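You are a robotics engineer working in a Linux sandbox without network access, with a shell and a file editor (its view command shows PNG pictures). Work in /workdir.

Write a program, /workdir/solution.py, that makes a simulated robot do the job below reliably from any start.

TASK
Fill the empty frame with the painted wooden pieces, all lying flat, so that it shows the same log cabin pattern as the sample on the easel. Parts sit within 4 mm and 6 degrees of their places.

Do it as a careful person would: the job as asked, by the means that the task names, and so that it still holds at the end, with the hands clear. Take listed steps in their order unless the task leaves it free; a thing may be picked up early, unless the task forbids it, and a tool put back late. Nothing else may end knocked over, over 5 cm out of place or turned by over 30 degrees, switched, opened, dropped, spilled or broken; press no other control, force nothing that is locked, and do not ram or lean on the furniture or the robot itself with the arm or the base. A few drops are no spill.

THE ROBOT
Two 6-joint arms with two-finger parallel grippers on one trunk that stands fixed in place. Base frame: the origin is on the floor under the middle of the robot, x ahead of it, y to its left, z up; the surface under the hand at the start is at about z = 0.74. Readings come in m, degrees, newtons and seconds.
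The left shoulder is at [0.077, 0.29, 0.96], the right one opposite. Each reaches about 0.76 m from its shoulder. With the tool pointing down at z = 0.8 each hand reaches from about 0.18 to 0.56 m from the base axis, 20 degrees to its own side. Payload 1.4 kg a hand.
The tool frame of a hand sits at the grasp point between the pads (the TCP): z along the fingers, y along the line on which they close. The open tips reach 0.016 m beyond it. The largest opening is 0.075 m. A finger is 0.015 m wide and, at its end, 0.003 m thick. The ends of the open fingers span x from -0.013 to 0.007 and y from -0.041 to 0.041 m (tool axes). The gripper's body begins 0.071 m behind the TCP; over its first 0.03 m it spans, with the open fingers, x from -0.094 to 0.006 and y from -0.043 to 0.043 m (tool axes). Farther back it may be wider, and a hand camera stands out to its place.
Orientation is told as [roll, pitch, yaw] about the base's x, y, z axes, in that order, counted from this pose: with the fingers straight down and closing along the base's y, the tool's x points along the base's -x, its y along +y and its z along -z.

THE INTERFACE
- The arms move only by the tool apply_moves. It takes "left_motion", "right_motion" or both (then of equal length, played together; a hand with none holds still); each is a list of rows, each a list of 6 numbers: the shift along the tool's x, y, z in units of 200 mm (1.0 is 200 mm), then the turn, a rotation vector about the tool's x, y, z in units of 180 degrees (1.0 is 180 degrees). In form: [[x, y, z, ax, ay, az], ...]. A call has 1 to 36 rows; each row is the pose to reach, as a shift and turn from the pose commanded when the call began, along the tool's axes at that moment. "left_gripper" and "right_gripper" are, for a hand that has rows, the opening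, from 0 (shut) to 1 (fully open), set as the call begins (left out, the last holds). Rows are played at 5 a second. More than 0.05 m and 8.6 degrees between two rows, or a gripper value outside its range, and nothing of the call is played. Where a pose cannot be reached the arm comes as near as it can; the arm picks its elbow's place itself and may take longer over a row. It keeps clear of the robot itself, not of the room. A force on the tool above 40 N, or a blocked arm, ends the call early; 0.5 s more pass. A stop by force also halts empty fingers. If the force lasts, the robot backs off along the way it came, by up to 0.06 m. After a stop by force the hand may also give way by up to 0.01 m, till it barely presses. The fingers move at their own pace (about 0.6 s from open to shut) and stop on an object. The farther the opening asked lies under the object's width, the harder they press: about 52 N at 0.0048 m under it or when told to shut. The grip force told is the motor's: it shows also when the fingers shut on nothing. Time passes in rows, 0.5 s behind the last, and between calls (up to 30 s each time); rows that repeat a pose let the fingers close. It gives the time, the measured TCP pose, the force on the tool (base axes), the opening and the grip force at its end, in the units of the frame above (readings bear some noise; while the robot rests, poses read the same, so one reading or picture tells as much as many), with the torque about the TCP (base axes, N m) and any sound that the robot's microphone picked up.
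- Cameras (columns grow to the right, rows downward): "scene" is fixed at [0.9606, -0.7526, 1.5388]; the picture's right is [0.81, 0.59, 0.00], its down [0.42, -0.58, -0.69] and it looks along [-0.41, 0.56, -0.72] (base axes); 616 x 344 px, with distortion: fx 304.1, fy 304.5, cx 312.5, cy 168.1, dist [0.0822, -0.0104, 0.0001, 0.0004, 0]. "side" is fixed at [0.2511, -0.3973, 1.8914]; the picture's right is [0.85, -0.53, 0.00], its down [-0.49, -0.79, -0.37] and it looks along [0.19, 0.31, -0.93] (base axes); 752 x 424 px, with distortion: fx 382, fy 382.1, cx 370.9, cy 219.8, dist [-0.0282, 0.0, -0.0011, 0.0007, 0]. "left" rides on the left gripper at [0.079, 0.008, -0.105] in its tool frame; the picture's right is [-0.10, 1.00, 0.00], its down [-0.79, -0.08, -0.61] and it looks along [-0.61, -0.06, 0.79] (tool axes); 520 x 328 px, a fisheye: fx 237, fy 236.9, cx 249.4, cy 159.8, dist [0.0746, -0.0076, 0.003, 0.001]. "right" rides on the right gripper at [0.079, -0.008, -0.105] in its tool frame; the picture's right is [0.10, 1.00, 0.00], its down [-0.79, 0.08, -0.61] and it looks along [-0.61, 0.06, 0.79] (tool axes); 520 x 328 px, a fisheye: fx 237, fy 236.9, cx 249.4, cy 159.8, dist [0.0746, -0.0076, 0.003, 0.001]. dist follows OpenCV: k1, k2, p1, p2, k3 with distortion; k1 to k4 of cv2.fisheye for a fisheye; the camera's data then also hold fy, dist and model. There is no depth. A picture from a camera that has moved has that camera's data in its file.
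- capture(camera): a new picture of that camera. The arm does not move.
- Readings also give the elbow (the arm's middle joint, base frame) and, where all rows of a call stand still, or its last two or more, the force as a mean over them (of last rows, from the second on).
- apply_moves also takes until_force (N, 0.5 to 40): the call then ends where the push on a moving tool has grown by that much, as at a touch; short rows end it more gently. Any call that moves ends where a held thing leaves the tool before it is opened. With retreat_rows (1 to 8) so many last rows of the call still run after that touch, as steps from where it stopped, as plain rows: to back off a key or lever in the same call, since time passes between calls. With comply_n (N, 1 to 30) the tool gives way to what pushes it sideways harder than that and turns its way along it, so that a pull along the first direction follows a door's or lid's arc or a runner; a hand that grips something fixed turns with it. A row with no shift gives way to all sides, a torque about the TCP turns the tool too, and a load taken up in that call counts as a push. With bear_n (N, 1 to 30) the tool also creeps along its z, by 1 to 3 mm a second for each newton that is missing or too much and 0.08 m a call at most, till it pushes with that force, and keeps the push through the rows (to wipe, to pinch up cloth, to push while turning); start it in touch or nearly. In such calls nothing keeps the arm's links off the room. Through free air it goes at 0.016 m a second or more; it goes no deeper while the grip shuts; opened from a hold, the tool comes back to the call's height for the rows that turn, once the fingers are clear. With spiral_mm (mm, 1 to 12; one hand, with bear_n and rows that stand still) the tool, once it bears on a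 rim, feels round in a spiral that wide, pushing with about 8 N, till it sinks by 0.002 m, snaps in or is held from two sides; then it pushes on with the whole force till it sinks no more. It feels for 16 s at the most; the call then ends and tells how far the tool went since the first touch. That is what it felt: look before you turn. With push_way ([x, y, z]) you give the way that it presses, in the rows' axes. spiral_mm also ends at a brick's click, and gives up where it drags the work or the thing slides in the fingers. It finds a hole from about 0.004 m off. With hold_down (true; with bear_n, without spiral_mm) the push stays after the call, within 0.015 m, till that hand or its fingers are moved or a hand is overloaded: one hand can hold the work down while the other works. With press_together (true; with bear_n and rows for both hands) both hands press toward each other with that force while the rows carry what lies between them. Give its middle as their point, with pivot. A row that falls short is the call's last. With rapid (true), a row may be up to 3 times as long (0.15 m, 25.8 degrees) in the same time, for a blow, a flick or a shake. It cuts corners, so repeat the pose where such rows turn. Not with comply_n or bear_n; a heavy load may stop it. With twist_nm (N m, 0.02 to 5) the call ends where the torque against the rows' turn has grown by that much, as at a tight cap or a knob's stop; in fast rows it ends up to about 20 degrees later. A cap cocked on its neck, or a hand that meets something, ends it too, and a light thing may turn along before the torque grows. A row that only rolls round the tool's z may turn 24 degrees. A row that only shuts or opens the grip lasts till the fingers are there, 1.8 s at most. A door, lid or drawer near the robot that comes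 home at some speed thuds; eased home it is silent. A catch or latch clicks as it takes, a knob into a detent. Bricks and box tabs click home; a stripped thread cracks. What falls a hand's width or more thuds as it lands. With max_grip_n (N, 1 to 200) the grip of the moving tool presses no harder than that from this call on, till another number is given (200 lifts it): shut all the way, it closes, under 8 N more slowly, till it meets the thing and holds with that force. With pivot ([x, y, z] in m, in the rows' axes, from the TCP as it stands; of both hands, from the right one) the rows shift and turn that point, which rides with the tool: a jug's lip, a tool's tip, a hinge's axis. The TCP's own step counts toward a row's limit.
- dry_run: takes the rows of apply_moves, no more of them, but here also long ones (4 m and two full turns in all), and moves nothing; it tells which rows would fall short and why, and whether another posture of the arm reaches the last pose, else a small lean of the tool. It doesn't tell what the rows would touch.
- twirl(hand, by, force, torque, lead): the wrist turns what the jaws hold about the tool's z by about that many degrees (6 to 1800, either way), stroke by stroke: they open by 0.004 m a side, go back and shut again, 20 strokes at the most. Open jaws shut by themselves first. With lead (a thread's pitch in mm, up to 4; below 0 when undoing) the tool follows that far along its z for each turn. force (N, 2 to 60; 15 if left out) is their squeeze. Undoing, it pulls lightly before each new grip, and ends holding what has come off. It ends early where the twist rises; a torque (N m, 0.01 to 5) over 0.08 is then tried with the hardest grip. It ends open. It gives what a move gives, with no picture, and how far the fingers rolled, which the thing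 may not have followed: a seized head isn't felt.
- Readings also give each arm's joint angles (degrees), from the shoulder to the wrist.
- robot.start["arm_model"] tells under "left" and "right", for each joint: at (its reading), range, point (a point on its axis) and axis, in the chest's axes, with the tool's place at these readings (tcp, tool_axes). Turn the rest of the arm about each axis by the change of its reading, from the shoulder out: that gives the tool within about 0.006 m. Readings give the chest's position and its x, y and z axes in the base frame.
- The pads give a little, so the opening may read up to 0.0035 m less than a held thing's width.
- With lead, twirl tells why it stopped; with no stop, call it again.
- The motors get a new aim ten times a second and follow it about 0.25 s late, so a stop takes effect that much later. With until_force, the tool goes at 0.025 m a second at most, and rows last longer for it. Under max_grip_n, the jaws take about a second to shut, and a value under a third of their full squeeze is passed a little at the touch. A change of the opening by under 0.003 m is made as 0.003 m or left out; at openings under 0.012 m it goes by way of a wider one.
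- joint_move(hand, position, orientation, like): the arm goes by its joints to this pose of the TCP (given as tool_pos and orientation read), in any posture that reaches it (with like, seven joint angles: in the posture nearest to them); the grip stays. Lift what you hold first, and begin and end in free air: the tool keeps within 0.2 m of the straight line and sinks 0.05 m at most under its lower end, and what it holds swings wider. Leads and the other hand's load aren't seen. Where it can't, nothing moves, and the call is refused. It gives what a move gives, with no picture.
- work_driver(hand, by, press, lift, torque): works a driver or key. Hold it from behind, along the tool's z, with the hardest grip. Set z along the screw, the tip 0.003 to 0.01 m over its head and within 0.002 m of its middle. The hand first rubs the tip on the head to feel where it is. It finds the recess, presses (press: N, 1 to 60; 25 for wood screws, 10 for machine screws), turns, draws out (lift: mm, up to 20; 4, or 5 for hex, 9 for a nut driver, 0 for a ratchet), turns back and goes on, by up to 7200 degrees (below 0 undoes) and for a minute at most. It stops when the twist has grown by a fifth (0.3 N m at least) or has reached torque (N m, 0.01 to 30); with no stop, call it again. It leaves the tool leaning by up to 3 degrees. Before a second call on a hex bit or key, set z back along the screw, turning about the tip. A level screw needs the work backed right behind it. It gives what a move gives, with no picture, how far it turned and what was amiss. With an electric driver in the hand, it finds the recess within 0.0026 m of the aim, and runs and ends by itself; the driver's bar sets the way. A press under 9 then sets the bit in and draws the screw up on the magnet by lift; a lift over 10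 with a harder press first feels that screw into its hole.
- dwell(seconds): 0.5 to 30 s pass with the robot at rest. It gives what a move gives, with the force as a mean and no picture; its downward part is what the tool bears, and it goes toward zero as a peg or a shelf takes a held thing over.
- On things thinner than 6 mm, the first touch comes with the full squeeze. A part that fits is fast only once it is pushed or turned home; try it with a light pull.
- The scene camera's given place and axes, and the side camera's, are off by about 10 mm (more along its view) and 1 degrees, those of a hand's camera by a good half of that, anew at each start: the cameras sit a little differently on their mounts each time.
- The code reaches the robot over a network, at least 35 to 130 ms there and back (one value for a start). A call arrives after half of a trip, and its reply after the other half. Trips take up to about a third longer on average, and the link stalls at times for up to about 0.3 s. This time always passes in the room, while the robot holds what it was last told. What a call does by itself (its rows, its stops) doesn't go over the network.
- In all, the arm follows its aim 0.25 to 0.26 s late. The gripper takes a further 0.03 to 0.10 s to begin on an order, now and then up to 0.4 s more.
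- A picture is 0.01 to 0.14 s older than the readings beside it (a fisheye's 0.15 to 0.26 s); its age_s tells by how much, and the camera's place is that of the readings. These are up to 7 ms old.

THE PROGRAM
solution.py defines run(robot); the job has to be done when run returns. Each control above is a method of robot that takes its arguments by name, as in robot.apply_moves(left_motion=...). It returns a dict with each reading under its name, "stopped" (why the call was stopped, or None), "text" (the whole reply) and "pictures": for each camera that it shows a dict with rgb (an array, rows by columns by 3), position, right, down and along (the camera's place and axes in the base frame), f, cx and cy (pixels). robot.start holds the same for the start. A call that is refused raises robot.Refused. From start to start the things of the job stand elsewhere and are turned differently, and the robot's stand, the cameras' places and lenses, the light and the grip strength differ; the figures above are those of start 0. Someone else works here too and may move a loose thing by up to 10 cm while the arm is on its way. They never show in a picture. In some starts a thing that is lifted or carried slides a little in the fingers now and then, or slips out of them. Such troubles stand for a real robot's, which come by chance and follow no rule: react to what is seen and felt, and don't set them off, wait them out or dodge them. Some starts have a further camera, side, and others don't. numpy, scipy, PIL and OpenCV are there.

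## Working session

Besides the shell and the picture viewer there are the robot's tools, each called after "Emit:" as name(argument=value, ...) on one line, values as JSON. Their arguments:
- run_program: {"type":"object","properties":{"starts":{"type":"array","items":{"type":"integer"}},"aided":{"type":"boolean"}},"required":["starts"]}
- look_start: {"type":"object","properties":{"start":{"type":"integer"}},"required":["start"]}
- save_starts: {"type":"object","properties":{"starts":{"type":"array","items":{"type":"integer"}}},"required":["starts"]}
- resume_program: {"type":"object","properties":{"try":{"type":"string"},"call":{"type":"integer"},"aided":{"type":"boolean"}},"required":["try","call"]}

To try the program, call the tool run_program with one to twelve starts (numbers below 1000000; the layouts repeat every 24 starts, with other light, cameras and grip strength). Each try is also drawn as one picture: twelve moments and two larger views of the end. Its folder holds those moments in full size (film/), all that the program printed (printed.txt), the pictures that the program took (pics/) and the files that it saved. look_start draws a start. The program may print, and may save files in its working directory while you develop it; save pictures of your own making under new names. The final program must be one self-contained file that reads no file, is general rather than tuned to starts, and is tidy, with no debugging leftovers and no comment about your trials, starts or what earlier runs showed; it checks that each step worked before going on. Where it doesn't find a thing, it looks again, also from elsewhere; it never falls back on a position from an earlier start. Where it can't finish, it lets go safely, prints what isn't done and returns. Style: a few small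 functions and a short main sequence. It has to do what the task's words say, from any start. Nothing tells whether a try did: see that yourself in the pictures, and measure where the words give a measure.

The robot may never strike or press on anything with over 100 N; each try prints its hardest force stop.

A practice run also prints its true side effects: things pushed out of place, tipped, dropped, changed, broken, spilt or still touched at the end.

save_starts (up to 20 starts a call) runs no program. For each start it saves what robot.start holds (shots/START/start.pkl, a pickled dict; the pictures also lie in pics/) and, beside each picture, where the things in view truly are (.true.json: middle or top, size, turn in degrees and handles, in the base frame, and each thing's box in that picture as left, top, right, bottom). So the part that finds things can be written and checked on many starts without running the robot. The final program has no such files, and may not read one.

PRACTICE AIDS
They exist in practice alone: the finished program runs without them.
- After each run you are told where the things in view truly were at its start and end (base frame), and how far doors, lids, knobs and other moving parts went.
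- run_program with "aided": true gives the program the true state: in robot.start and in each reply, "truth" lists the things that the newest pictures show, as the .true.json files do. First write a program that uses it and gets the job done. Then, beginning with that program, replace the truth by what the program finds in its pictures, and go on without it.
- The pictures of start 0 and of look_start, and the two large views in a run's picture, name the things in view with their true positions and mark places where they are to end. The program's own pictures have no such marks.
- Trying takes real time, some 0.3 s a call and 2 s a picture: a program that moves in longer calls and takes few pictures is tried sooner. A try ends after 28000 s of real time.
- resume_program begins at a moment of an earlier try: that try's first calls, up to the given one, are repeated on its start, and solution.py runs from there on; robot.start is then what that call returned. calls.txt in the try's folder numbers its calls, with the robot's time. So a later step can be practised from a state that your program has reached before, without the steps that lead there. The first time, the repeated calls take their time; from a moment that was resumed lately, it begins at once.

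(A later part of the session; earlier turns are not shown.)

```bash
cd /workdir; ls; ls src; wc -l src/*; cat src/a_base.py src/b_things.py
```

```text
D.pkl
S.pkl
all_truth.txt
ba.pkl
cal0.py
cal1.py
cal2.py
cal3.py
cal4.py
cal_005_start0_right.pkl
cal_005_start24_right.pkl
cal_005_start48_right.pkl
cal_006_start0_left.pkl
cal_006_start0_right.pkl
cal_006_start24_left.pkl
cal_006_start24_right.pkl
easel.py
easels.pkl
fr1.py
fr2.py
kin.py
layouts.pkl
lib_truth.py
m.py
off.py
pics
reach.py
runs
shots
solution.py
src
start0
surv.py
t1.py
t2.py
t3.py
t4.py
t5.py
teal.py
tri.py
tri2.py
v
vis0.py
a_base.py
b_things.py
c_view.py
d_arm.py
e_world.py
f_survey.py
   94 src/a_base.py
   85 src/b_things.py
  116 src/c_view.py
   73 src/d_arm.py
  211 src/e_world.py
  144 src/f_survey.py
  723 total
"""Lay the painted pieces into the frame as a log cabin pattern.

The hand cameras calibrate the arms and keep track of the frame and the pieces.
The frame is filled from its far left corner: each piece is held by its upper
half, slid against its neighbours, let go, checked and corrected if need be.
"""
import time

import cv2
import numpy as np
from scipy.spatial.transform import Rotation

MM, DEG = 0.001, np.pi / 180
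X, Y, Z = np.eye(3)

# ---------------------------------------------------------------- geometry

DOWN = np.diag([-1.0, 1.0, -1.0])
UPPER_ARM, FOREARM, ELBOW_BEND, WRIST, SHOULDER = 0.264, 0.2522, 0.24016, 0.0744, 0.02
WRIST_TO_TCP = np.array([0.044, 0.0, 0.1659])
JOINT_LOW = np.array([-140, -80, 6, -84, -84, -114]) * DEG
JOINT_HIGH = np.array([140, 114, 170, 84, 84, 114]) * DEG


def rot(axis, angle):
    """Rotation matrices about one coordinate axis."""
    angle = np.asarray(angle, float)
    i, j = (axis + 1) % 3, (axis + 2) % 3
    R = np.zeros(angle.shape + (3, 3))
    R[..., axis, axis] = 1
    R[..., i, i] = R[..., j, j] = np.cos(angle)
    R[..., j, i] = np.sin(angle)
    R[..., i, j] = -R[..., j, i]
    return R


def euler(angles):
    return rot(2, angles[..., 2]) @ rot(1, angles[..., 1]) @ rot(0, angles[..., 0])


def angles_of(R):
    return Rotation.from_matrix(R).as_euler("xyz")


def apply(R, v):
    return np.einsum("...ij,...j->...i", R, v)


def unapply(R, v):
    return np.einsum("...ji,...j->...i", R, v)


def norm(v):
    return np.sqrt((v * v).sum(-1))


def wrap(angle, period=2 * np.pi):
    return (angle + period / 2) % period - period / 2


def grid(*axes):
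    """All combinations of the given values, one to a row."""
    return np.stack(np.meshgrid(*axes, indexing="ij"), -1).reshape(-1, len(axes)).astype(float)


def forward(q):
    """Tool pose of an ideal arm, seen from its base."""
    upper = q[..., 1]
    fore = upper + q[..., 2] - ELBOW_BEND
    pitch = upper + q[..., 2] + q[..., 3]
    out = SHOULDER + UPPER_ARM * np.sin(upper) + FOREARM * np.sin(fore) + WRIST * np.sin(pitch)
    up = UPPER_ARM * np.cos(upper) + FOREARM * np.cos(fore) + WRIST * np.cos(pitch)
    R = rot(2, q[..., 0]) @ rot(1, pitch) @ rot(0, q[..., 4]) @ rot(2, q[..., 5])
    wrist = np.stack([out * np.cos(q[..., 0]), out * np.sin(q[..., 0]), up], -1)
    return R, wrist + R @ WRIST_TO_TCP


def inverse(R, p):
    """Joint angles of an ideal arm; out of reach, the elbow is past its limit."""
    wrist = p - R @ WRIST_TO_TCP
    swing = np.arctan2(wrist[..., 1], wrist[..., 0])
    M = rot(2, -swing) @ R
    pitch = np.arctan2(M[..., 0, 2], M[..., 2, 2]) % (2 * np.pi)
    out = norm(wrist[..., :2]) - SHOULDER - WRIST * np.sin(pitch)
    up = wrist[..., 2] - WRIST * np.cos(pitch)
    cosine = (out**2 + up**2 - UPPER_ARM**2 - FOREARM**2) / (2 * UPPER_ARM * FOREARM)
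    bend = np.arccos(np.clip(cosine, -1, 1))
    upper = np.arctan2(out, up) - np.arctan2(FOREARM * np.sin(bend), UPPER_ARM + FOREARM * np.cos(bend))
    elbow = bend + ELBOW_BEND
    lean = -np.arcsin(np.clip(M[..., 1, 2], -1, 1))
    roll = np.arctan2(M[..., 1, 0], M[..., 1, 1])
    return np.stack([swing, upper, elbow, pitch - upper - elbow, lean, roll], -1)


# ---------------------------------------------------------------- the things

TABLE = 0.74
STRIP = 18 * MM
FRAME_OUT, FRAME_IN, FRAME_HEIGHT, FRAME_FLOOR = 103 * MM, 91 * MM, 14 * MM, 4 * MM
COLOURS = ["red", "white", "green", "yellow", "blue", "pink", "purple", "cream", "teal"]
DARK, OTHER, HIDDEN = 9, 10, 11
SIGNS = grid(*[[-1, 1]] * 3)


def face_edges(half, offset=0.0):
    """Samples along the edges of a box: point, along, outward, face normal, (share, room, 0)."""
    rows = []
    for face, side, along in [(0, 1, 2), (0, 2, 1), (1, 0, 2), (1, 2, 0), (2, 0, 1), (2, 1, 0)]:
        count = max(3, round(half[along] / (4.5 * MM)))
        for up, out in grid([-1, 1], [-1, 1]):
            normal, outward, tangent = up * np.eye(3)[face], out * np.eye(3)[side], np.eye(3)[along]
            for step in (2 * np.arange(count) + 1) / count - 1:
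                point = offset + (normal + outward + step * tangent) * half
                rows.append([point, tangent, outward, normal, [count**-0.5, min(half[side], 6 * MM), 0]])
    return np.array(rows)


class Body:
    """A rigid thing whose pose is tracked in the room, in the frame or in a hand."""

    def __init__(self, colour, size, slot=None):
        self.colour, self.half, self.slot = colour, np.array(size) / 2, slot
        self.parent, self.known, self.seen = None, False, False
        self.boxes = [(np.zeros(3), self.half)]
        self.edges = face_edges(self.half)

    def __str__(self):
        return f"{COLOURS[self.colour]} piece of {2 * self.half[0] / MM:.0f} mm"


def make_frame():
    frame = Body(DARK, [2 * FRAME_OUT, 2 * FRAME_OUT, FRAME_HEIGHT])
    middle, thick = (FRAME_OUT + FRAME_IN) / 2, (FRAME_OUT - FRAME_IN) / 2
    frame.boxes = [(side * middle * axis, frame.half - (FRAME_OUT - thick) * axis)
                   for axis in (X, Y) for side in (-1, 1)]
    inner = face_edges(np.array([FRAME_IN, FRAME_IN, FRAME_HEIGHT / 2]))
    inner = inner[inner[:, 3, 2] > 0]
    inner[:, 2] *= -1
    frame.edges = np.concatenate([frame.edges, inner])
    return frame


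def make_pieces():
    """The log cabin: strips wind clockwise round the square; x is the sample's top, y its left."""
    pieces = [Body(0, [2 * STRIP, 2 * STRIP, STRIP], (np.zeros(2), 0))]
    low, high = np.full(2, -STRIP), np.full(2, STRIP)
    for n in range(16):
        across, side = [(0, 1), (1, -1), (0, -1), (1, 1)][n % 4]
        centre, rim = (low + high) / 2, high if side > 0 else low
        centre[across] = rim[across] + side * STRIP / 2
        pieces.append(Body(1 + n // 2, [(high - low)[1 - across], STRIP, STRIP], (centre, 1 - across)))
        rim[across] += side * STRIP
    return pieces


def slot_half(piece):
    return piece.half[[piece.slot[1], 1 - piece.slot[1]]]


# Sections of a finger from its tip up: z, x of its back, y of its inner and outer face.
FINGER = np.array([[16, -7, 0, 3], [-11, -31, 0, 7], [-52, -68, 2, 22], [-66, -75, 3, 24]]) * MM
FINGER_FRONT = 7 * MM
PALM = np.array([-43, 0, -100]) * MM, np.array([52, 50, 36]) * MM
CAMERA_BOX = np.array([84, 0, -112]) * MM, np.array([24, 30, 22]) * MM


def finger_sections(opening):
    """Corners of both fingers in tool axes, by finger, section and corner."""
    return np.array([[[[x, side * (opening / 2 + y), z] for x in (back, FINGER_FRONT) for y in (inner, outer)]
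                      for z, back, inner, outer in FINGER] for side in (-1, 1)])


def wireframe(corners, steps):
    """Points on all lines between the given corners."""
    share = np.linspace(0, 1, steps)[:, None, None]
    first, second = np.triu_indices(len(corners), 1)
    return (corners[first] * share + corners[second] * (1 - share)).reshape(-1, 3)
```

```bash
cd /workdir; cat src/c_view.py src/d_arm.py
```

```text
# ---------------------------------------------------------------- pictures

HUES = {"red": (-12, 10), "green": (84, 156), "teal": (164, 204), "blue": (208, 242),
        "purple": (248, 290), "pink": (305, 346), "yellow": (40, 66), "cream": (36, 70)}


class View:
    """One fisheye picture from a hand, with the arm's readings at that moment."""

    def __init__(self, picture, arm):
        self.arm, self.q, self.opening = arm, arm.joints_in(picture), arm.opening
        self.rgb = np.ascontiguousarray(picture["rgb"], np.uint8)
        self.size = np.array(self.rgb.shape[1::-1])
        self.focal = np.array([picture["f"], picture["fy"]])
        self.centre = np.array([picture["cx"], picture["cy"]])
        self.lens = np.r_[picture["dist"][::-1], 1]
        self.labels = None

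    def pixels(self, points):
        """Where points given in camera axes appear."""
        off_axis = norm(points[..., :2]) + 1e-12
        angle = np.minimum(np.arctan2(off_axis, points[..., 2]), 1.5)
        scale = angle * np.polyval(self.lens, angle**2) / off_axis
        return points[..., :2] * scale[..., None] * self.focal + self.centre

    def project(self, points):
        R, p = self.arm.camera(self.q)
        return self.pixels((points - p) @ R)

    def on_plane(self, pixels, height, error=None):
        """Where the rays through these pixels meet a level plane."""
        flat = (pixels - self.centre) / self.focal
        angle = radius = norm(flat) + 1e-12
        for _ in range(5):
            angle = radius / np.polyval(self.lens, angle**2)
        R, p = self.arm.camera(self.q, error)
        rays = np.c_[flat * (np.sin(angle) / radius)[:, None], np.cos(angle)] @ np.swapaxes(R, -1, -2)
        return p[..., None, :] + rays * (height - p[..., None, 2:]) / np.minimum(rays[..., 2:], -1e-3)

    def label(self, margin=3):
        """Sort the pixels by paint; those covered by the hand count as hidden."""
        smooth = cv2.GaussianBlur(self.rgb.astype(np.float32), (0, 0), 0.7)
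        hue, saturation, value = cv2.split(cv2.cvtColor(smooth * self.arm.balance, cv2.COLOR_RGB2HSV))
        tone = {name: (hue - low) % 360 < high - low for name, (low, high) in HUES.items()}
        tone["white"] = (saturation < 0.1) & (value > 0.8)
        tone["cream"] &= (saturation > 0.1) & (saturation < 0.38) & (value > 0.7)
        tone["pink"] &= (saturation > 0.2) & (saturation < 0.62) & (value > 0.5)
        for name, least in (("red", 0.65), ("yellow", 0.48), ("green", 0.3), ("teal", 0.38), ("blue", 0.45), ("purple", 0.35)):
            tone[name] &= (saturation > least) & (value > 0.12)
        dark = (value < 0.7) & ((hue < 22) | (hue > 180) | (saturation < 0.3))
        self.labels = np.select([tone[name] for name in COLOURS] + [dark], list(range(10)), OTHER).astype(np.uint8)
        R, p = self.arm.mount()
        parts = [finger[i:i + 2].reshape(-1, 3) for finger in finger_sections(self.opening) for i in range(3)]
        for corners in parts + [PALM[0] + SIGNS * PALM[1]]:
            hull = cv2.convexHull(self.pixels((wireframe(corners, 7) - p) @ R).round().astype(np.int32))
            cv2.fillConvexPoly(self.labels, hull, HIDDEN)
            cv2.polylines(self.labels, [hull], True, HIDDEN, 2 * margin)
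        rows, columns = np.indices(self.labels.shape)
        self.labels[np.hypot(columns - self.centre[0], rows - self.centre[1]) > 1.16 * self.focal[0]] = HIDDEN
        self.labels[:2] = self.labels[-2:] = self.labels[:, :2] = self.labels[:, -2:] = HIDDEN

    def at(self, pixels, image=None):
        index = np.clip(pixels + 0.5, 0, self.size - 1).astype(int)
        return (self.labels if image is None else image)[index[..., 1], index[..., 0]]

    def blobs(self):
        """Colour and pixels of every patch of strong paint that is wholly in sight."""
        near_hidden = cv2.dilate(np.uint8(self.labels == HIDDEN), np.ones((3, 3))) > 0
        for colour in (0, 2, 3, 4, 5, 6, 8):
            count, patches, stats, _ = cv2.connectedComponentsWithStats(np.uint8(self.labels == colour))
            for n in range(1, count):
                if stats[n, 4] > 80 and not near_hidden[patches == n].any():
                    yield colour, np.argwhere(patches == n)[:, ::-1]

    def find_edges(self, pixels, inner, normal, reach):
        """Search across each expected edge for the step that leaves the face's colour."""
        image, taps = self.rgb.astype(np.float32), np.array([[-1], [0], [1]])
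        tangent = (normal[:, ::-1] * [1, -1])[:, None, None]

        def sample(centres):
            spots = (centres[:, :, None] + taps * tangent).reshape(len(pixels), -1, 2).astype(np.float32)
            return cv2.remap(image, spots, None, cv2.INTER_LINEAR).reshape(len(pixels), -1, 3, 3).mean(2)

        steps = np.arange(-reach - 2, reach + 2.1, 0.5)
        profile = sample(pixels[:, None] + steps[:, None] * normal[:, None])
        slope = norm(profile[:, 5:-3] - profile[:, 3:-5])
        jump = norm(profile[:, 7:-1] - profile[:, 1:-7])
        foreign = norm(profile[:, 1:-7] - sample(inner[:, None]))
        score = (slope * np.exp(-(foreign / (0.5 * jump + 5)) ** 2))[:, 1:-1]
        score *= (slope[:, 1:-1] >= slope[:, 2:]) & (slope[:, 1:-1] >= slope[:, :-2])
        best, rows = score.argmax(1), np.arange(len(pixels))
        before, peak, after = (slope[rows, best + k] for k in range(3))
        shift = steps[best + 5] + 0.25 * np.clip((before - after) / (before - 2 * peak + after - 1e-6), -1, 1)
        return pixels + shift[:, None] * normal, score[rows, best]


def fingertip_pixels(views):
    """The open fingers are the part of the picture that never shows the table's colour."""
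    warmth = [cv2.GaussianBlur(view.rgb[..., 0].astype(np.float32) - view.rgb[..., 2], (0, 0), 0.7) for view in views]
    warmth = np.percentile(warmth, 80, axis=0)
    grey = np.uint8(warmth < 0.4 * np.percentile(warmth[:100], 80))
    patches = cv2.connectedComponents(grey)[1]
    hand = np.argwhere(patches == patches[-15, patches.shape[1] // 2])[:, ::-1]
    R, p = views[0].arm.mount()
    tips = []
    for expected in views[0].pixels((fingertips(views[0].opening) - p) @ R):
        finger = hand[abs(hand[:, 0] - expected[0]) < 55]
        top = finger[:, 1].min()
        tips.append([finger[finger[:, 1] <= top + 2, 0].mean(), top])
    return np.array(tips)


def fingertips(opening):
    return np.array([[FINGER_FRONT, side * (opening / 2 + 1.2 * MM), FINGER[0, 0]] for side in (-1, 1)])


# ---------------------------------------------------------------- the arms

# What may be wrong with an arm's readings: lasting and passing joint offsets,
# shift and turn of its base, shift and turn of its camera.
ARM_DOUBT = np.r_[[3 * DEG] * 6, [0.1 * DEG] * 6, [8 * MM] * 3, [1 * DEG] * 3, [5 * MM] * 3, [0.7 * DEG] * 3]


def camera_of(picture):
    axes = np.array([picture[key] for key in ("right", "down", "along")]).T
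    return Rotation.from_matrix(axes).as_matrix(), np.array(picture["position"])


class Arm:
    """Moves one arm to true poses, allowing for its reading errors and joint friction."""

    def __init__(self, robot, side, error):
        self.robot, self.side, self.error = robot, side, error
        self.mirror = 1 if side == "right" else -1
        self.base = np.array([0.06, -0.3 * self.mirror, 0.96])
        self.friction = np.array([0.3, 0.9, 0.52, 0.26, 0.46, 0.48]) * DEG
        self.sag = np.array([0.0, 0.1, 0.05, 0.0, 0.0, 0.0]) * DEG
        self.balance = np.ones(3, np.float32)
        self.read(robot.start)
        self.aim, self.q_seen = None, self.q
        (R, p), (axes, place) = forward(self.q), camera_of(robot.start["pictures"][side])
        self.given_mount = R.T @ axes, R.T @ (place - self.base - p)

    def joints_in(self, picture):
        """The joint readings at the moment of a picture."""
        axes, place = camera_of(picture)
        R = axes @ self.given_mount[0].T
        return inverse(R, place - R @ self.given_mount[1] - self.base)

    def read(self, reply):
        R = euler(np.array(reply[self.side + "_orientation"]) * DEG) @ DOWN
        self.q = inverse(R, reply[self.side + "_tool_pos"] - self.base)
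        self.opening = reply[self.side + "_gripper_width"]

    def tool(self, q=None, error=None):
        """True pose of the tool at these joint readings."""
        q, error = self.q if q is None else q, self.error if error is None else error
        R, p = forward(q + error[..., :6] + error[..., 6:12])
        base_turn = euler(error[..., 15:18])
        return base_turn @ R, self.base + error[..., 12:15] + apply(base_turn, p)

    def mount(self, error=None):
        error = self.error if error is None else error
        return euler(error[..., 21:24]) @ self.given_mount[0], self.given_mount[1] + error[..., 18:21]

    def camera(self, q, error=None):
        (R, p), (turn, shift) = self.tool(q, error), self.mount(error)
        return R @ turn, p + apply(R, shift)

    def joints(self, R, p):
        """Joint readings at which the tool truly has this pose."""
        base_turn = euler(self.error[15:18])
        q = inverse(base_turn.T @ R, (p - self.base - self.error[12:15]) @ base_turn)
        return q - self.error[:6] - self.error[6:12]

    def station(self, bearing, radius, height, tilt, lean, turn):
        """Joint angles for a pose given from the arm's base, mirrored for the left arm."""
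        bearing, lean, turn = np.array([bearing, lean, turn]) * self.mirror * DEG
        R = rot(2, bearing) @ rot(1, -tilt * DEG) @ rot(0, lean) @ rot(2, turn) @ DOWN
        return inverse(R, rot(2, bearing) @ [radius, 0, height - self.base[2]])

    def jump(self, q):
        """Go by the joints through free air; this also fixes the commanded pose."""
        R, p = forward(q)
        self.read(self.robot.joint_move(hand=self.side, position=(p + self.base).tolist(),
                                        orientation=(angles_of(R @ DOWN) / DEG).tolist()))
        self.aim = q
```

```bash
cd /workdir; cat src/e_world.py src/f_survey.py
```

```text
# ---------------------------------------------------------------- tracking

LYING = np.array([4 * MM, 4 * MM, 0.1 * MM, 0.1 * DEG, 0.1 * DEG, 4 * DEG])
LOOSE = np.array([4 * MM, 4 * MM, 5 * MM, 10 * DEG, 5 * DEG, 4 * DEG])


def best_of(score, mean, spread, rng, count=120, rounds=4):
    """Maximise a score by drawing ever closer round the best guesses."""
    for _ in range(rounds):
        guesses = mean + spread * rng.normal(size=(count, len(mean)))
        guesses[0] = mean
        scores = score(guesses)
        best = guesses[np.argsort(-scores, kind="stable")[:8]]
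        mean, spread = best[0], 0.3 * spread + 0.7 * best.std(0)
    return mean, scores.max()


class World:
    """Kalman filter over the arms' errors and the poses of the frame and the pieces."""

    def __init__(self, robot):
        self.robot, self.rng = robot, np.random.default_rng(0)
        self.frame, self.pieces = make_frame(), make_pieces()
        self.bodies = [self.frame] + self.pieces
        self.state = np.zeros(48 + 6 * len(self.bodies))
        self.cov = np.diag(np.r_[ARM_DOUBT, ARM_DOUBT, np.tile(LYING, len(self.bodies))] ** 2)
        self.arms = [Arm(robot, side, self.state[n:n + 24]) for side, n in (("right", 0), ("left", 24))]
        for n, arm in enumerate(self.arms):
            arm.index = 24 * n + np.arange(24)
        for n, body in enumerate(self.bodies):
            body.number, body.index = n, 48 + 6 * n + np.arange(6)
        self.edges = np.concatenate([body.edges for body in self.bodies])
        self.owner = np.concatenate([[body.number] * len(body.edges) for body in self.bodies])

    def origin(self, parent, state=None):
        """The axes that a body's pose is told in."""
        state = self.state if state is None else state
        if parent is None:
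            return np.eye(3), np.zeros(3)
        if parent is self.frame:
            return self.pose(parent, state)
        R, p = parent.tool(error=state[..., parent.index])
        return R @ DOWN, p

    def pose(self, body, state=None):
        state = self.state if state is None else state
        R, p = self.origin(body.parent, state)
        return R @ euler(state[..., body.index[3:]]), p + apply(R, state[..., body.index[:3]])

    def put(self, body, R, p, doubt, parent=None):
        """Start tracking a body afresh from this pose."""
        turn, shift = self.origin(parent)
        body.parent, body.known = parent, True
        self.state[body.index] = np.r_[(p - shift) @ turn, angles_of(turn.T @ R)]
        self.cov[body.index] = self.cov[:, body.index] = 0
        self.stir(body, doubt)

    def stir(self, body, doubt):
        self.cov[body.index, body.index] += doubt**2

    def seated(self):
        return [piece for piece in self.pieces if piece.parent is self.frame]

    def boxes(self, without=()):
        """Axes, centres and half sizes of the boxes that the known bodies consist of."""
        found = [(R, p + R @ centre, half) for body in self.bodies if body.known and body not in without
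                 for R, p in [self.pose(body)] for centre, half in body.boxes]
        return [np.array(column) for column in zip(*found)]

    def covered(self, points, eye, without=()):
        """Which points lie behind some body, seen from the eye."""
        R, centre, half = self.boxes(without)
        start = unapply(R, eye - centre)
        way = np.einsum("bji,mj->mbi", R, points - eye) + 1e-12
        near, far = (-np.sign(way) * half - start) / way, (np.sign(way) * half - start) / way
        return (near.max(-1) < np.minimum(far.min(-1), 1 - 1 * MM / norm(way))).any(1)

    def match(self, view, body, poses, labels):
        """How well each pose explains the paint in the picture, and how much of the body it shows."""
        eye_R, eye = view.arm.camera(view.q)
        turn, shift = self.origin(body.parent)
        R, p = turn @ euler(poses[:, 3:]), shift + poses[:, :3] @ turn.T
        local_eye = unapply(R, eye - p)
        top = body.edges[body.edges[:, 3] @ R[0, 2] > 0.7]
        point, _, outward, normal, extra = top.transpose(1, 0, 2)
        side_shown = local_eye @ outward.T > (point * outward).sum(1)
        outside = point + 3 * MM * outward - 2 * body.half * normal * side_shown[..., None]
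        inside, colour = point - 3 * MM * outward, np.full(len(top), body.colour)
        share = extra[:, 0] / extra[:, 0].sum()
        counts = share * ((point * outward).sum(1) > 0)
        if body is self.frame:
            for piece in self.seated():
                marks = np.linspace(-0.8, 0.8, 6)[:, None] * X * piece.half + Z * piece.half
                inside = np.r_[inside, self.state[piece.index[:3]] + marks @ euler(self.state[piece.index[3:]]).T]
                colour, share = np.r_[colour, [piece.colour] * 6], np.r_[share, [0.02] * 6]
        within, beyond = (view.at(view.pixels((points - local_eye[:, None]) @ (R.transpose(0, 2, 1) @ eye_R)), labels)
                          for points in (inside, outside))
        shown = (within != HIDDEN) @ share
        return 2 * (within == colour) @ share - shown - (beyond == body.colour) @ counts, shown

    def labels_for(self, view, body):
        """The picture's labels, with other pieces of the same paint and anything in the hand hidden."""
        labels = view.labels.copy()
        for other in self.pieces:
            if other is not body and other.known and (other.colour == body.colour or other.parent is view.arm):
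                R, p = self.pose(other)
                corners = (SIGNS[1::2] if other.parent is self.frame else SIGNS) * (other.half + 1 * MM)
                hull = cv2.convexHull(view.project(p + wireframe(corners, 7) @ R.T).round().astype(np.int32))
                cv2.fillConvexPoly(labels, hull, HIDDEN if other.parent is view.arm else OTHER)
        return labels

    def track(self, view, body):
        """Follow a body by its paint; tells whether it is where it was thought to be."""
        labels, mean = self.labels_for(view, body), self.state[body.index]
        spread = np.sqrt(self.cov[body.index, body.index]) * [1, 1, 0, 0, 1, 1] + LYING * [1, 1, 0, 0, 0, 1]
        score, shown = self.match(view, body, mean[None], labels)
        if shown[0] < 0.25:
            return None
        if score[0] > 0.85 * shown[0]:
            return mean
        pose, best = best_of(lambda poses: self.match(view, body, poses, labels)[0]
                             - 0.02 * norm((poses - mean) / (spread + 1e-9)), mean, spread, self.rng)
        score, shown = self.match(view, body, pose[None], labels)
        return pose if score[0] > 0.5 * max(shown[0], 0.3) else None

    def edge_pixels(self, view, states, rows, points):
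        eye_R, eye = view.arm.camera(view.q, states[:, view.arm.index])
        pixels = np.zeros((len(states), len(rows), 2))
        for number in np.unique(self.owner[rows]):
            R, p = self.pose(self.bodies[number], states)
            mine = self.owner[rows] == number
            pixels[:, mine] = view.pixels((points[mine] @ R.transpose(0, 2, 1) + (p - eye)[:, None]) @ eye_R)
        return pixels

    def edges_in_sight(self, view, bodies):
        """Edge samples of these bodies that the camera sees."""
        rows, eye = [], view.arm.camera(view.q)[1]
        for body in bodies:
            R, p = self.pose(body)
            point, _, outward, normal, extra = body.edges.transpose(1, 0, 2)
            rim, inner = p + point @ R.T, p + (point - outward * extra[:, 1:2]) @ R.T
            good = (((eye - rim) * (normal @ R.T)).sum(1) > 0) & (view.at(view.project(rim)) != HIDDEN)
            good &= view.at(view.project(inner)) != HIDDEN
            good[good] = ~self.covered(inner[good], eye) & ~self.covered(rim[good], eye)
            rows.append(np.flatnonzero(self.owner == body.number)[good])
        return np.concatenate(rows)

    def correct(self, prior, jacobian, residual, weight):
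        """One Gauss-Newton step of the filter; gives the covariance that results."""
        weighted = jacobian.T * weight
        cov = np.linalg.solve(np.eye(len(prior)) + self.cov @ weighted @ jacobian, self.cov)
        self.state[:] = prior + cov @ weighted @ (residual + jacobian @ (self.state - prior))
        return (cov + cov.T) / 2

    def align(self, view, bodies, prior, reaches=(5, 4, 3, 2, 2)):
        """Fit the state to the edges in the picture; notes in each body how well it fits."""
        rows = self.edges_in_sight(view, bodies)
        if len(rows) < 8:
            return self.cov
        point, tangent, outward, _, extra = self.edges[rows].transpose(1, 0, 2)
        moves = np.zeros((37, len(prior)))
        moves[1 + np.arange(30), np.r_[view.arm.index, self.frame.index]] = 1e-6
        moves[31:, self.pieces[0].index[0]:] = 1e-6 * np.tile(np.eye(6), len(self.pieces))
        own_columns = 48 + 6 * self.owner[rows, None] + np.arange(6)
        for reach in reaches:
            pixels = self.edge_pixels(view, self.state + moves, rows, point)
            inner, ahead = (self.edge_pixels(view, self.state[None], rows, points)[0]
                            for points in (point - outward * extra[:, 1:2], point + 1e-4 * tangent))
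            normal = (ahead - pixels[0])[:, ::-1] * [1, -1]
            normal /= norm(normal)[:, None]
            room = ((pixels[0] - inner) * normal).sum(1)
            normal *= np.where(room < 0, -1, 1)[:, None]
            found, strength = view.find_edges(pixels[0], inner, normal, reach)
            slopes = ((pixels[1:] - pixels[0]) * normal).sum(2).T / 1e-6
            jacobian = np.zeros((len(rows), len(prior)))
            jacobian[np.arange(len(rows))[:, None], own_columns] = slopes[:, 30:]
            jacobian[:, np.r_[view.arm.index, self.frame.index]] = slopes[:, :30]
            offset, start = ((found - pixels[0]) * normal).sum(1), self.state.copy()
            usable = (abs(room) > 1.8) & (strength > 4)
            for _ in range(3):
                residual = offset - jacobian @ (self.state - start)
                weight = 3 * usable * extra[:, 0] * np.minimum(strength / 20, 1) / (1 + (residual / (0.3 * reach)) ** 2)
                cov = self.correct(prior, jacobian, residual, weight)
        for body in bodies:
            mine = (self.owner[rows] == body.number) & (abs(room) > 1.8)
            body.fit = (usable & (abs(residual) < 1))[mine].sum() / (mine.sum() + 3)
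        return cov

    def absorb(self, view):
        """Bring the filter up to date with one picture."""
        arm = view.arm
        passing, keep = arm.index[6:12], np.exp(-abs(view.q - arm.q_seen) / (15 * DEG))
        self.state[passing] *= keep
        self.cov[passing] *= keep[:, None]
        self.cov[:, passing] *= keep
        self.cov[passing, passing] += (1 - keep**2) * ARM_DOUBT[6:12] ** 2
        arm.q_seen, prior = view.q, self.state.copy()
        view.label()
        for body in self.bodies:
            pose = self.track(view, body) if body.known else None
            body.seen, body.fit = pose is not None, 0.0
            if body.seen:
                jump = pose - prior[body.index]
                self.state[body.index] = pose
                if norm(jump[:3]) + abs(jump[5]) * body.half[0] > 6 * MM:
                    self.stir(body, LYING + abs(jump))
        seen = [body for body in self.bodies if body.seen]
        if seen:
            self.cov = self.align(view, seen, prior)


# ---------------------------------------------------------------- the first survey

# Bearing, radius, height, tilt, lean and turn of the tool.
STATIONS = [(-55, 0.25, 0.96, -10, 0, 0), (-35, 0.4, 0.92, 0, 15, -40), (15, 0.35, 1.0, 10, 0, -100),
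            (25, 0.4, 0.96, 10, 0, -75), (0, 0.35, 0.96, 20, -20, -20), (-10, 0.25, 0.94, -10, 0, 0),
            (45, 0.33, 0.93, 0, 0, 0), (20, 0.35, 0.96, 20, 20, 20), (-5, 0.3, 1.0, 10, -15, 40),
            (-5, 0.4, 1.0, 30, 0, 75), (-35, 0.35, 1.0, 10, 0, 100)]
PARKED = (-60, 0.28, 0.98, 0, 0, 0)
TABLE_TINT = np.array([1.0, 0.72, 0.46])
CELL = 3 * MM
CELLS = grid(np.arange(-0.1, 1.0, CELL), np.arange(-1.0, 0.9, CELL))
MAP_SHAPE = len(np.arange(-0.1, 1.0, CELL)), -1


def balance_colours(arm, views):
    """Scale the camera's channels so that the table gets its usual tint."""
    pixels = np.concatenate([view.rgb[:200:4, 100:420:4].reshape(-1, 3) for view in views]).astype(float)
    warmth = pixels[:, 0] - pixels[:, 2]
    arm.balance = np.float32(TABLE_TINT / np.median(pixels[warmth > 0.6 * np.percentile(warmth, 97)], axis=0))


def calibrate_fingers(world, arm, views):
    found, prior = fingertip_pixels(views), world.state.copy()
    for _ in range(3):
        R, p = arm.mount(arm.error + np.r_[np.zeros((1, 24)), 1e-6 * np.eye(24)])
        pixels = views[0].pixels((fingertips(views[0].opening) - p[:, None]) @ R).reshape(25, 4)
        jacobian = np.zeros((4, len(prior)))
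        jacobian[:, arm.index] = (pixels[1:] - pixels[0]).T / 1e-6
        cov = world.correct(prior, jacobian, found.ravel() - pixels[0], np.ones(4))
    world.cov = cov


def calibrate_roughly(world, views):
    """Adjust the arms until patches of the same paint coincide between the pictures."""
    blobs = [list(view.blobs()) for view in views]
    centres = [np.array([pixels.mean(0) for _, pixels in found]).reshape(-1, 2) for found in blobs]
    source, colour = np.array([(n, colour) for n, found in enumerate(blobs) for colour, _ in found]).T
    first, second = np.nonzero((colour[:, None] == colour) & (source[:, None] < source))
    prior = world.state.copy()
    for scale in np.geomspace(0.06, 0.005, 16):
        errors = world.state[:48] + np.r_[np.zeros((1, 48)), 1e-6 * np.eye(48)]
        spots = np.concatenate([view.on_plane(pixels, TABLE + 0.6 * STRIP, errors[:, view.arm.index])
                                for view, pixels in zip(views, centres)], axis=1)[..., :2]
        near = norm(spots[0] - np.array([views[n].arm.base[:2] for n in source])) < 0.85
        gaps = spots[:, first] - spots[:, second]
        weight = near[first] * near[second] / (1 + (norm(gaps[0]) / scale) ** 2) ** 2 / scale**2
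        jacobian = np.zeros((2 * len(first), len(prior)))
        jacobian[:, :48] = (gaps[1:] - gaps[0]).reshape(48, -1).T / 1e-6
        world.correct(prior, jacobian, -gaps[0].ravel(), np.repeat(weight, 2))


def paint_map(views, height):
    """For each cell of a level plane, the share of the pictures that show each label there."""
    votes = np.zeros((len(CELLS), HIDDEN + 1), np.float32)
    points = np.c_[CELLS, np.full(len(CELLS), height)]
    for view in views:
        way = view.arm.camera(view.q)[1] - points
        weight = (way[:, 2] / norm(way)) ** 2 / norm(way)
        cells = np.flatnonzero(weight > 0.2)
        votes[cells, view.at(view.project(points[cells]))] += weight[cells]
    return (votes[:, :HIDDEN] / (votes[:, :HIDDEN].sum(1, keepdims=True) + 0.2)).reshape(*MAP_SHAPE, HIDDEN)


def find_table(shares):
    """Distance of each cell from the table's edge."""
    bare = cv2.morphologyEx(np.uint8(shares[..., OTHER] > 0.6), cv2.MORPH_OPEN, np.ones((7, 7)))
    _, patches, stats, _ = cv2.connectedComponentsWithStats(bare)
    hull = cv2.convexHull(cv2.findNonZero(np.uint8(patches == 1 + stats[1:, 4].argmax())))
    return CELL * cv2.distanceTransform(cv2.fillConvexPoly(0 * bare, hull, 1), cv2.DIST_L2, 3)


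def find_sample(world, views):
    """Pose of the sample on its easel, from the rings of paint round its red square."""
    marks = [(piece.slot[0] + slot_half(piece) * step * np.eye(2)[piece.slot[1]], piece.colour)
             for piece in world.pieces for step in (-0.7, 0, 0.7)]
    points, colours = np.array([[*xy, 0] for xy, _ in marks]), np.array([colour for _, colour in marks])

    def score(poses):
        R = rot(2, poses[:, 3]) @ rot(1, -poses[:, 4])
        spots = poses[:, None, :3] + points @ R.transpose(0, 2, 1)
        return np.mean([view.at(view.project(spots)) == colours for view in views], axis=(0, 2))

    guesses = []
    for view in views:
        count, _, stats, centres = cv2.connectedComponentsWithStats(np.uint8(view.labels == 0))
        for spot in view.on_plane(centres[1:][stats[1:, 4] > 40], TABLE + 0.108):
            guesses += [[*spot, yaw, 59 * DEG] for yaw in np.arange(-80, 81, 20) * DEG]
    guesses = np.array(guesses)
    pose, fit = best_of(score, guesses[score(guesses).argmax()], np.array([0.01, 0.01, 0.01, 0.15, 0.05]), world.rng, 80, 7)
    return pose if fit > 0.05 else None


def find_frame(world, shares, facing):
    """The frame is a dark square with table all round it."""
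    dark, cells = shares[..., DARK] - shares[..., OTHER], np.arange(-45, 46) * CELL
    best = -np.inf
    for yaw in facing + np.arange(-45, 45, 3) * DEG:
        extent = abs(grid(cells, cells) @ rot(2, yaw)[:2, :2]).max(1).reshape(91, 91)
        inside, ring = extent < FRAME_OUT, abs(extent - FRAME_OUT - 0.01) < 0.01
        response = cv2.filter2D(dark, -1, np.float32(inside / inside.sum() - ring / ring.sum())) * (world.table > 0.05)
        if response.max() > best:
            best, pose = response.max(), (rot(2, yaw), np.r_[CELLS[response.argmax()], TABLE + FRAME_HEIGHT / 2])
    if best > 1:
        world.put(world.frame, *pose, LYING)


def find_pieces(world, shares):
    """Give each piece the patch of its paint that best fits its size."""
    for colour in range(len(COLOURS)):
        count, patches = cv2.connectedComponents(np.uint8((shares[..., colour] > 0.5) & (world.table > 0)))
        rectangles = [cv2.minAreaRect(np.float32(CELLS[patches.ravel() == n] / MM)) for n in range(1, count)]
        options = []
        for n, (centre, size, angle) in enumerate(rectangles):
            yaw, size = (angle + 90 * (size[1] > size[0])) * DEG, np.sort(size)[::-1] * MM
            options += [(abs(size - 2 * piece.half[:2]).sum(), n, piece.number, np.array(centre) * MM, yaw)
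                        for piece in world.pieces if piece.colour == colour]
        taken = set()
        for misfit, n, number, centre, yaw in sorted(options, key=lambda option: option[:3]):
            if misfit < 18 * MM and n not in taken and not world.bodies[number].known:
                world.put(world.bodies[number], rot(2, yaw), np.r_[centre, TABLE + STRIP / 2], LYING)
                taken.add(n)


def make_map(world, views):
    """Calibrate both arms on the survey's pictures and find the things on the table."""
    for arm in world.arms:
        own = [view for view in views if view.arm is arm]
        balance_colours(arm, own)
        calibrate_fingers(world, arm, own)
        for view in own:
            view.label()
    calibrate_roughly(world, views)
    shares = paint_map(views, TABLE + 0.8 * STRIP)
    world.table = find_table(shares)
    world.sample = find_sample(world, views)
    find_frame(world, shares, world.sample[3])
    find_pieces(world, shares)
    cov = world.cov.copy()
    for _ in range(2):
        world.cov = cov.copy()
        for view in views:
            world.absorb(view)
```

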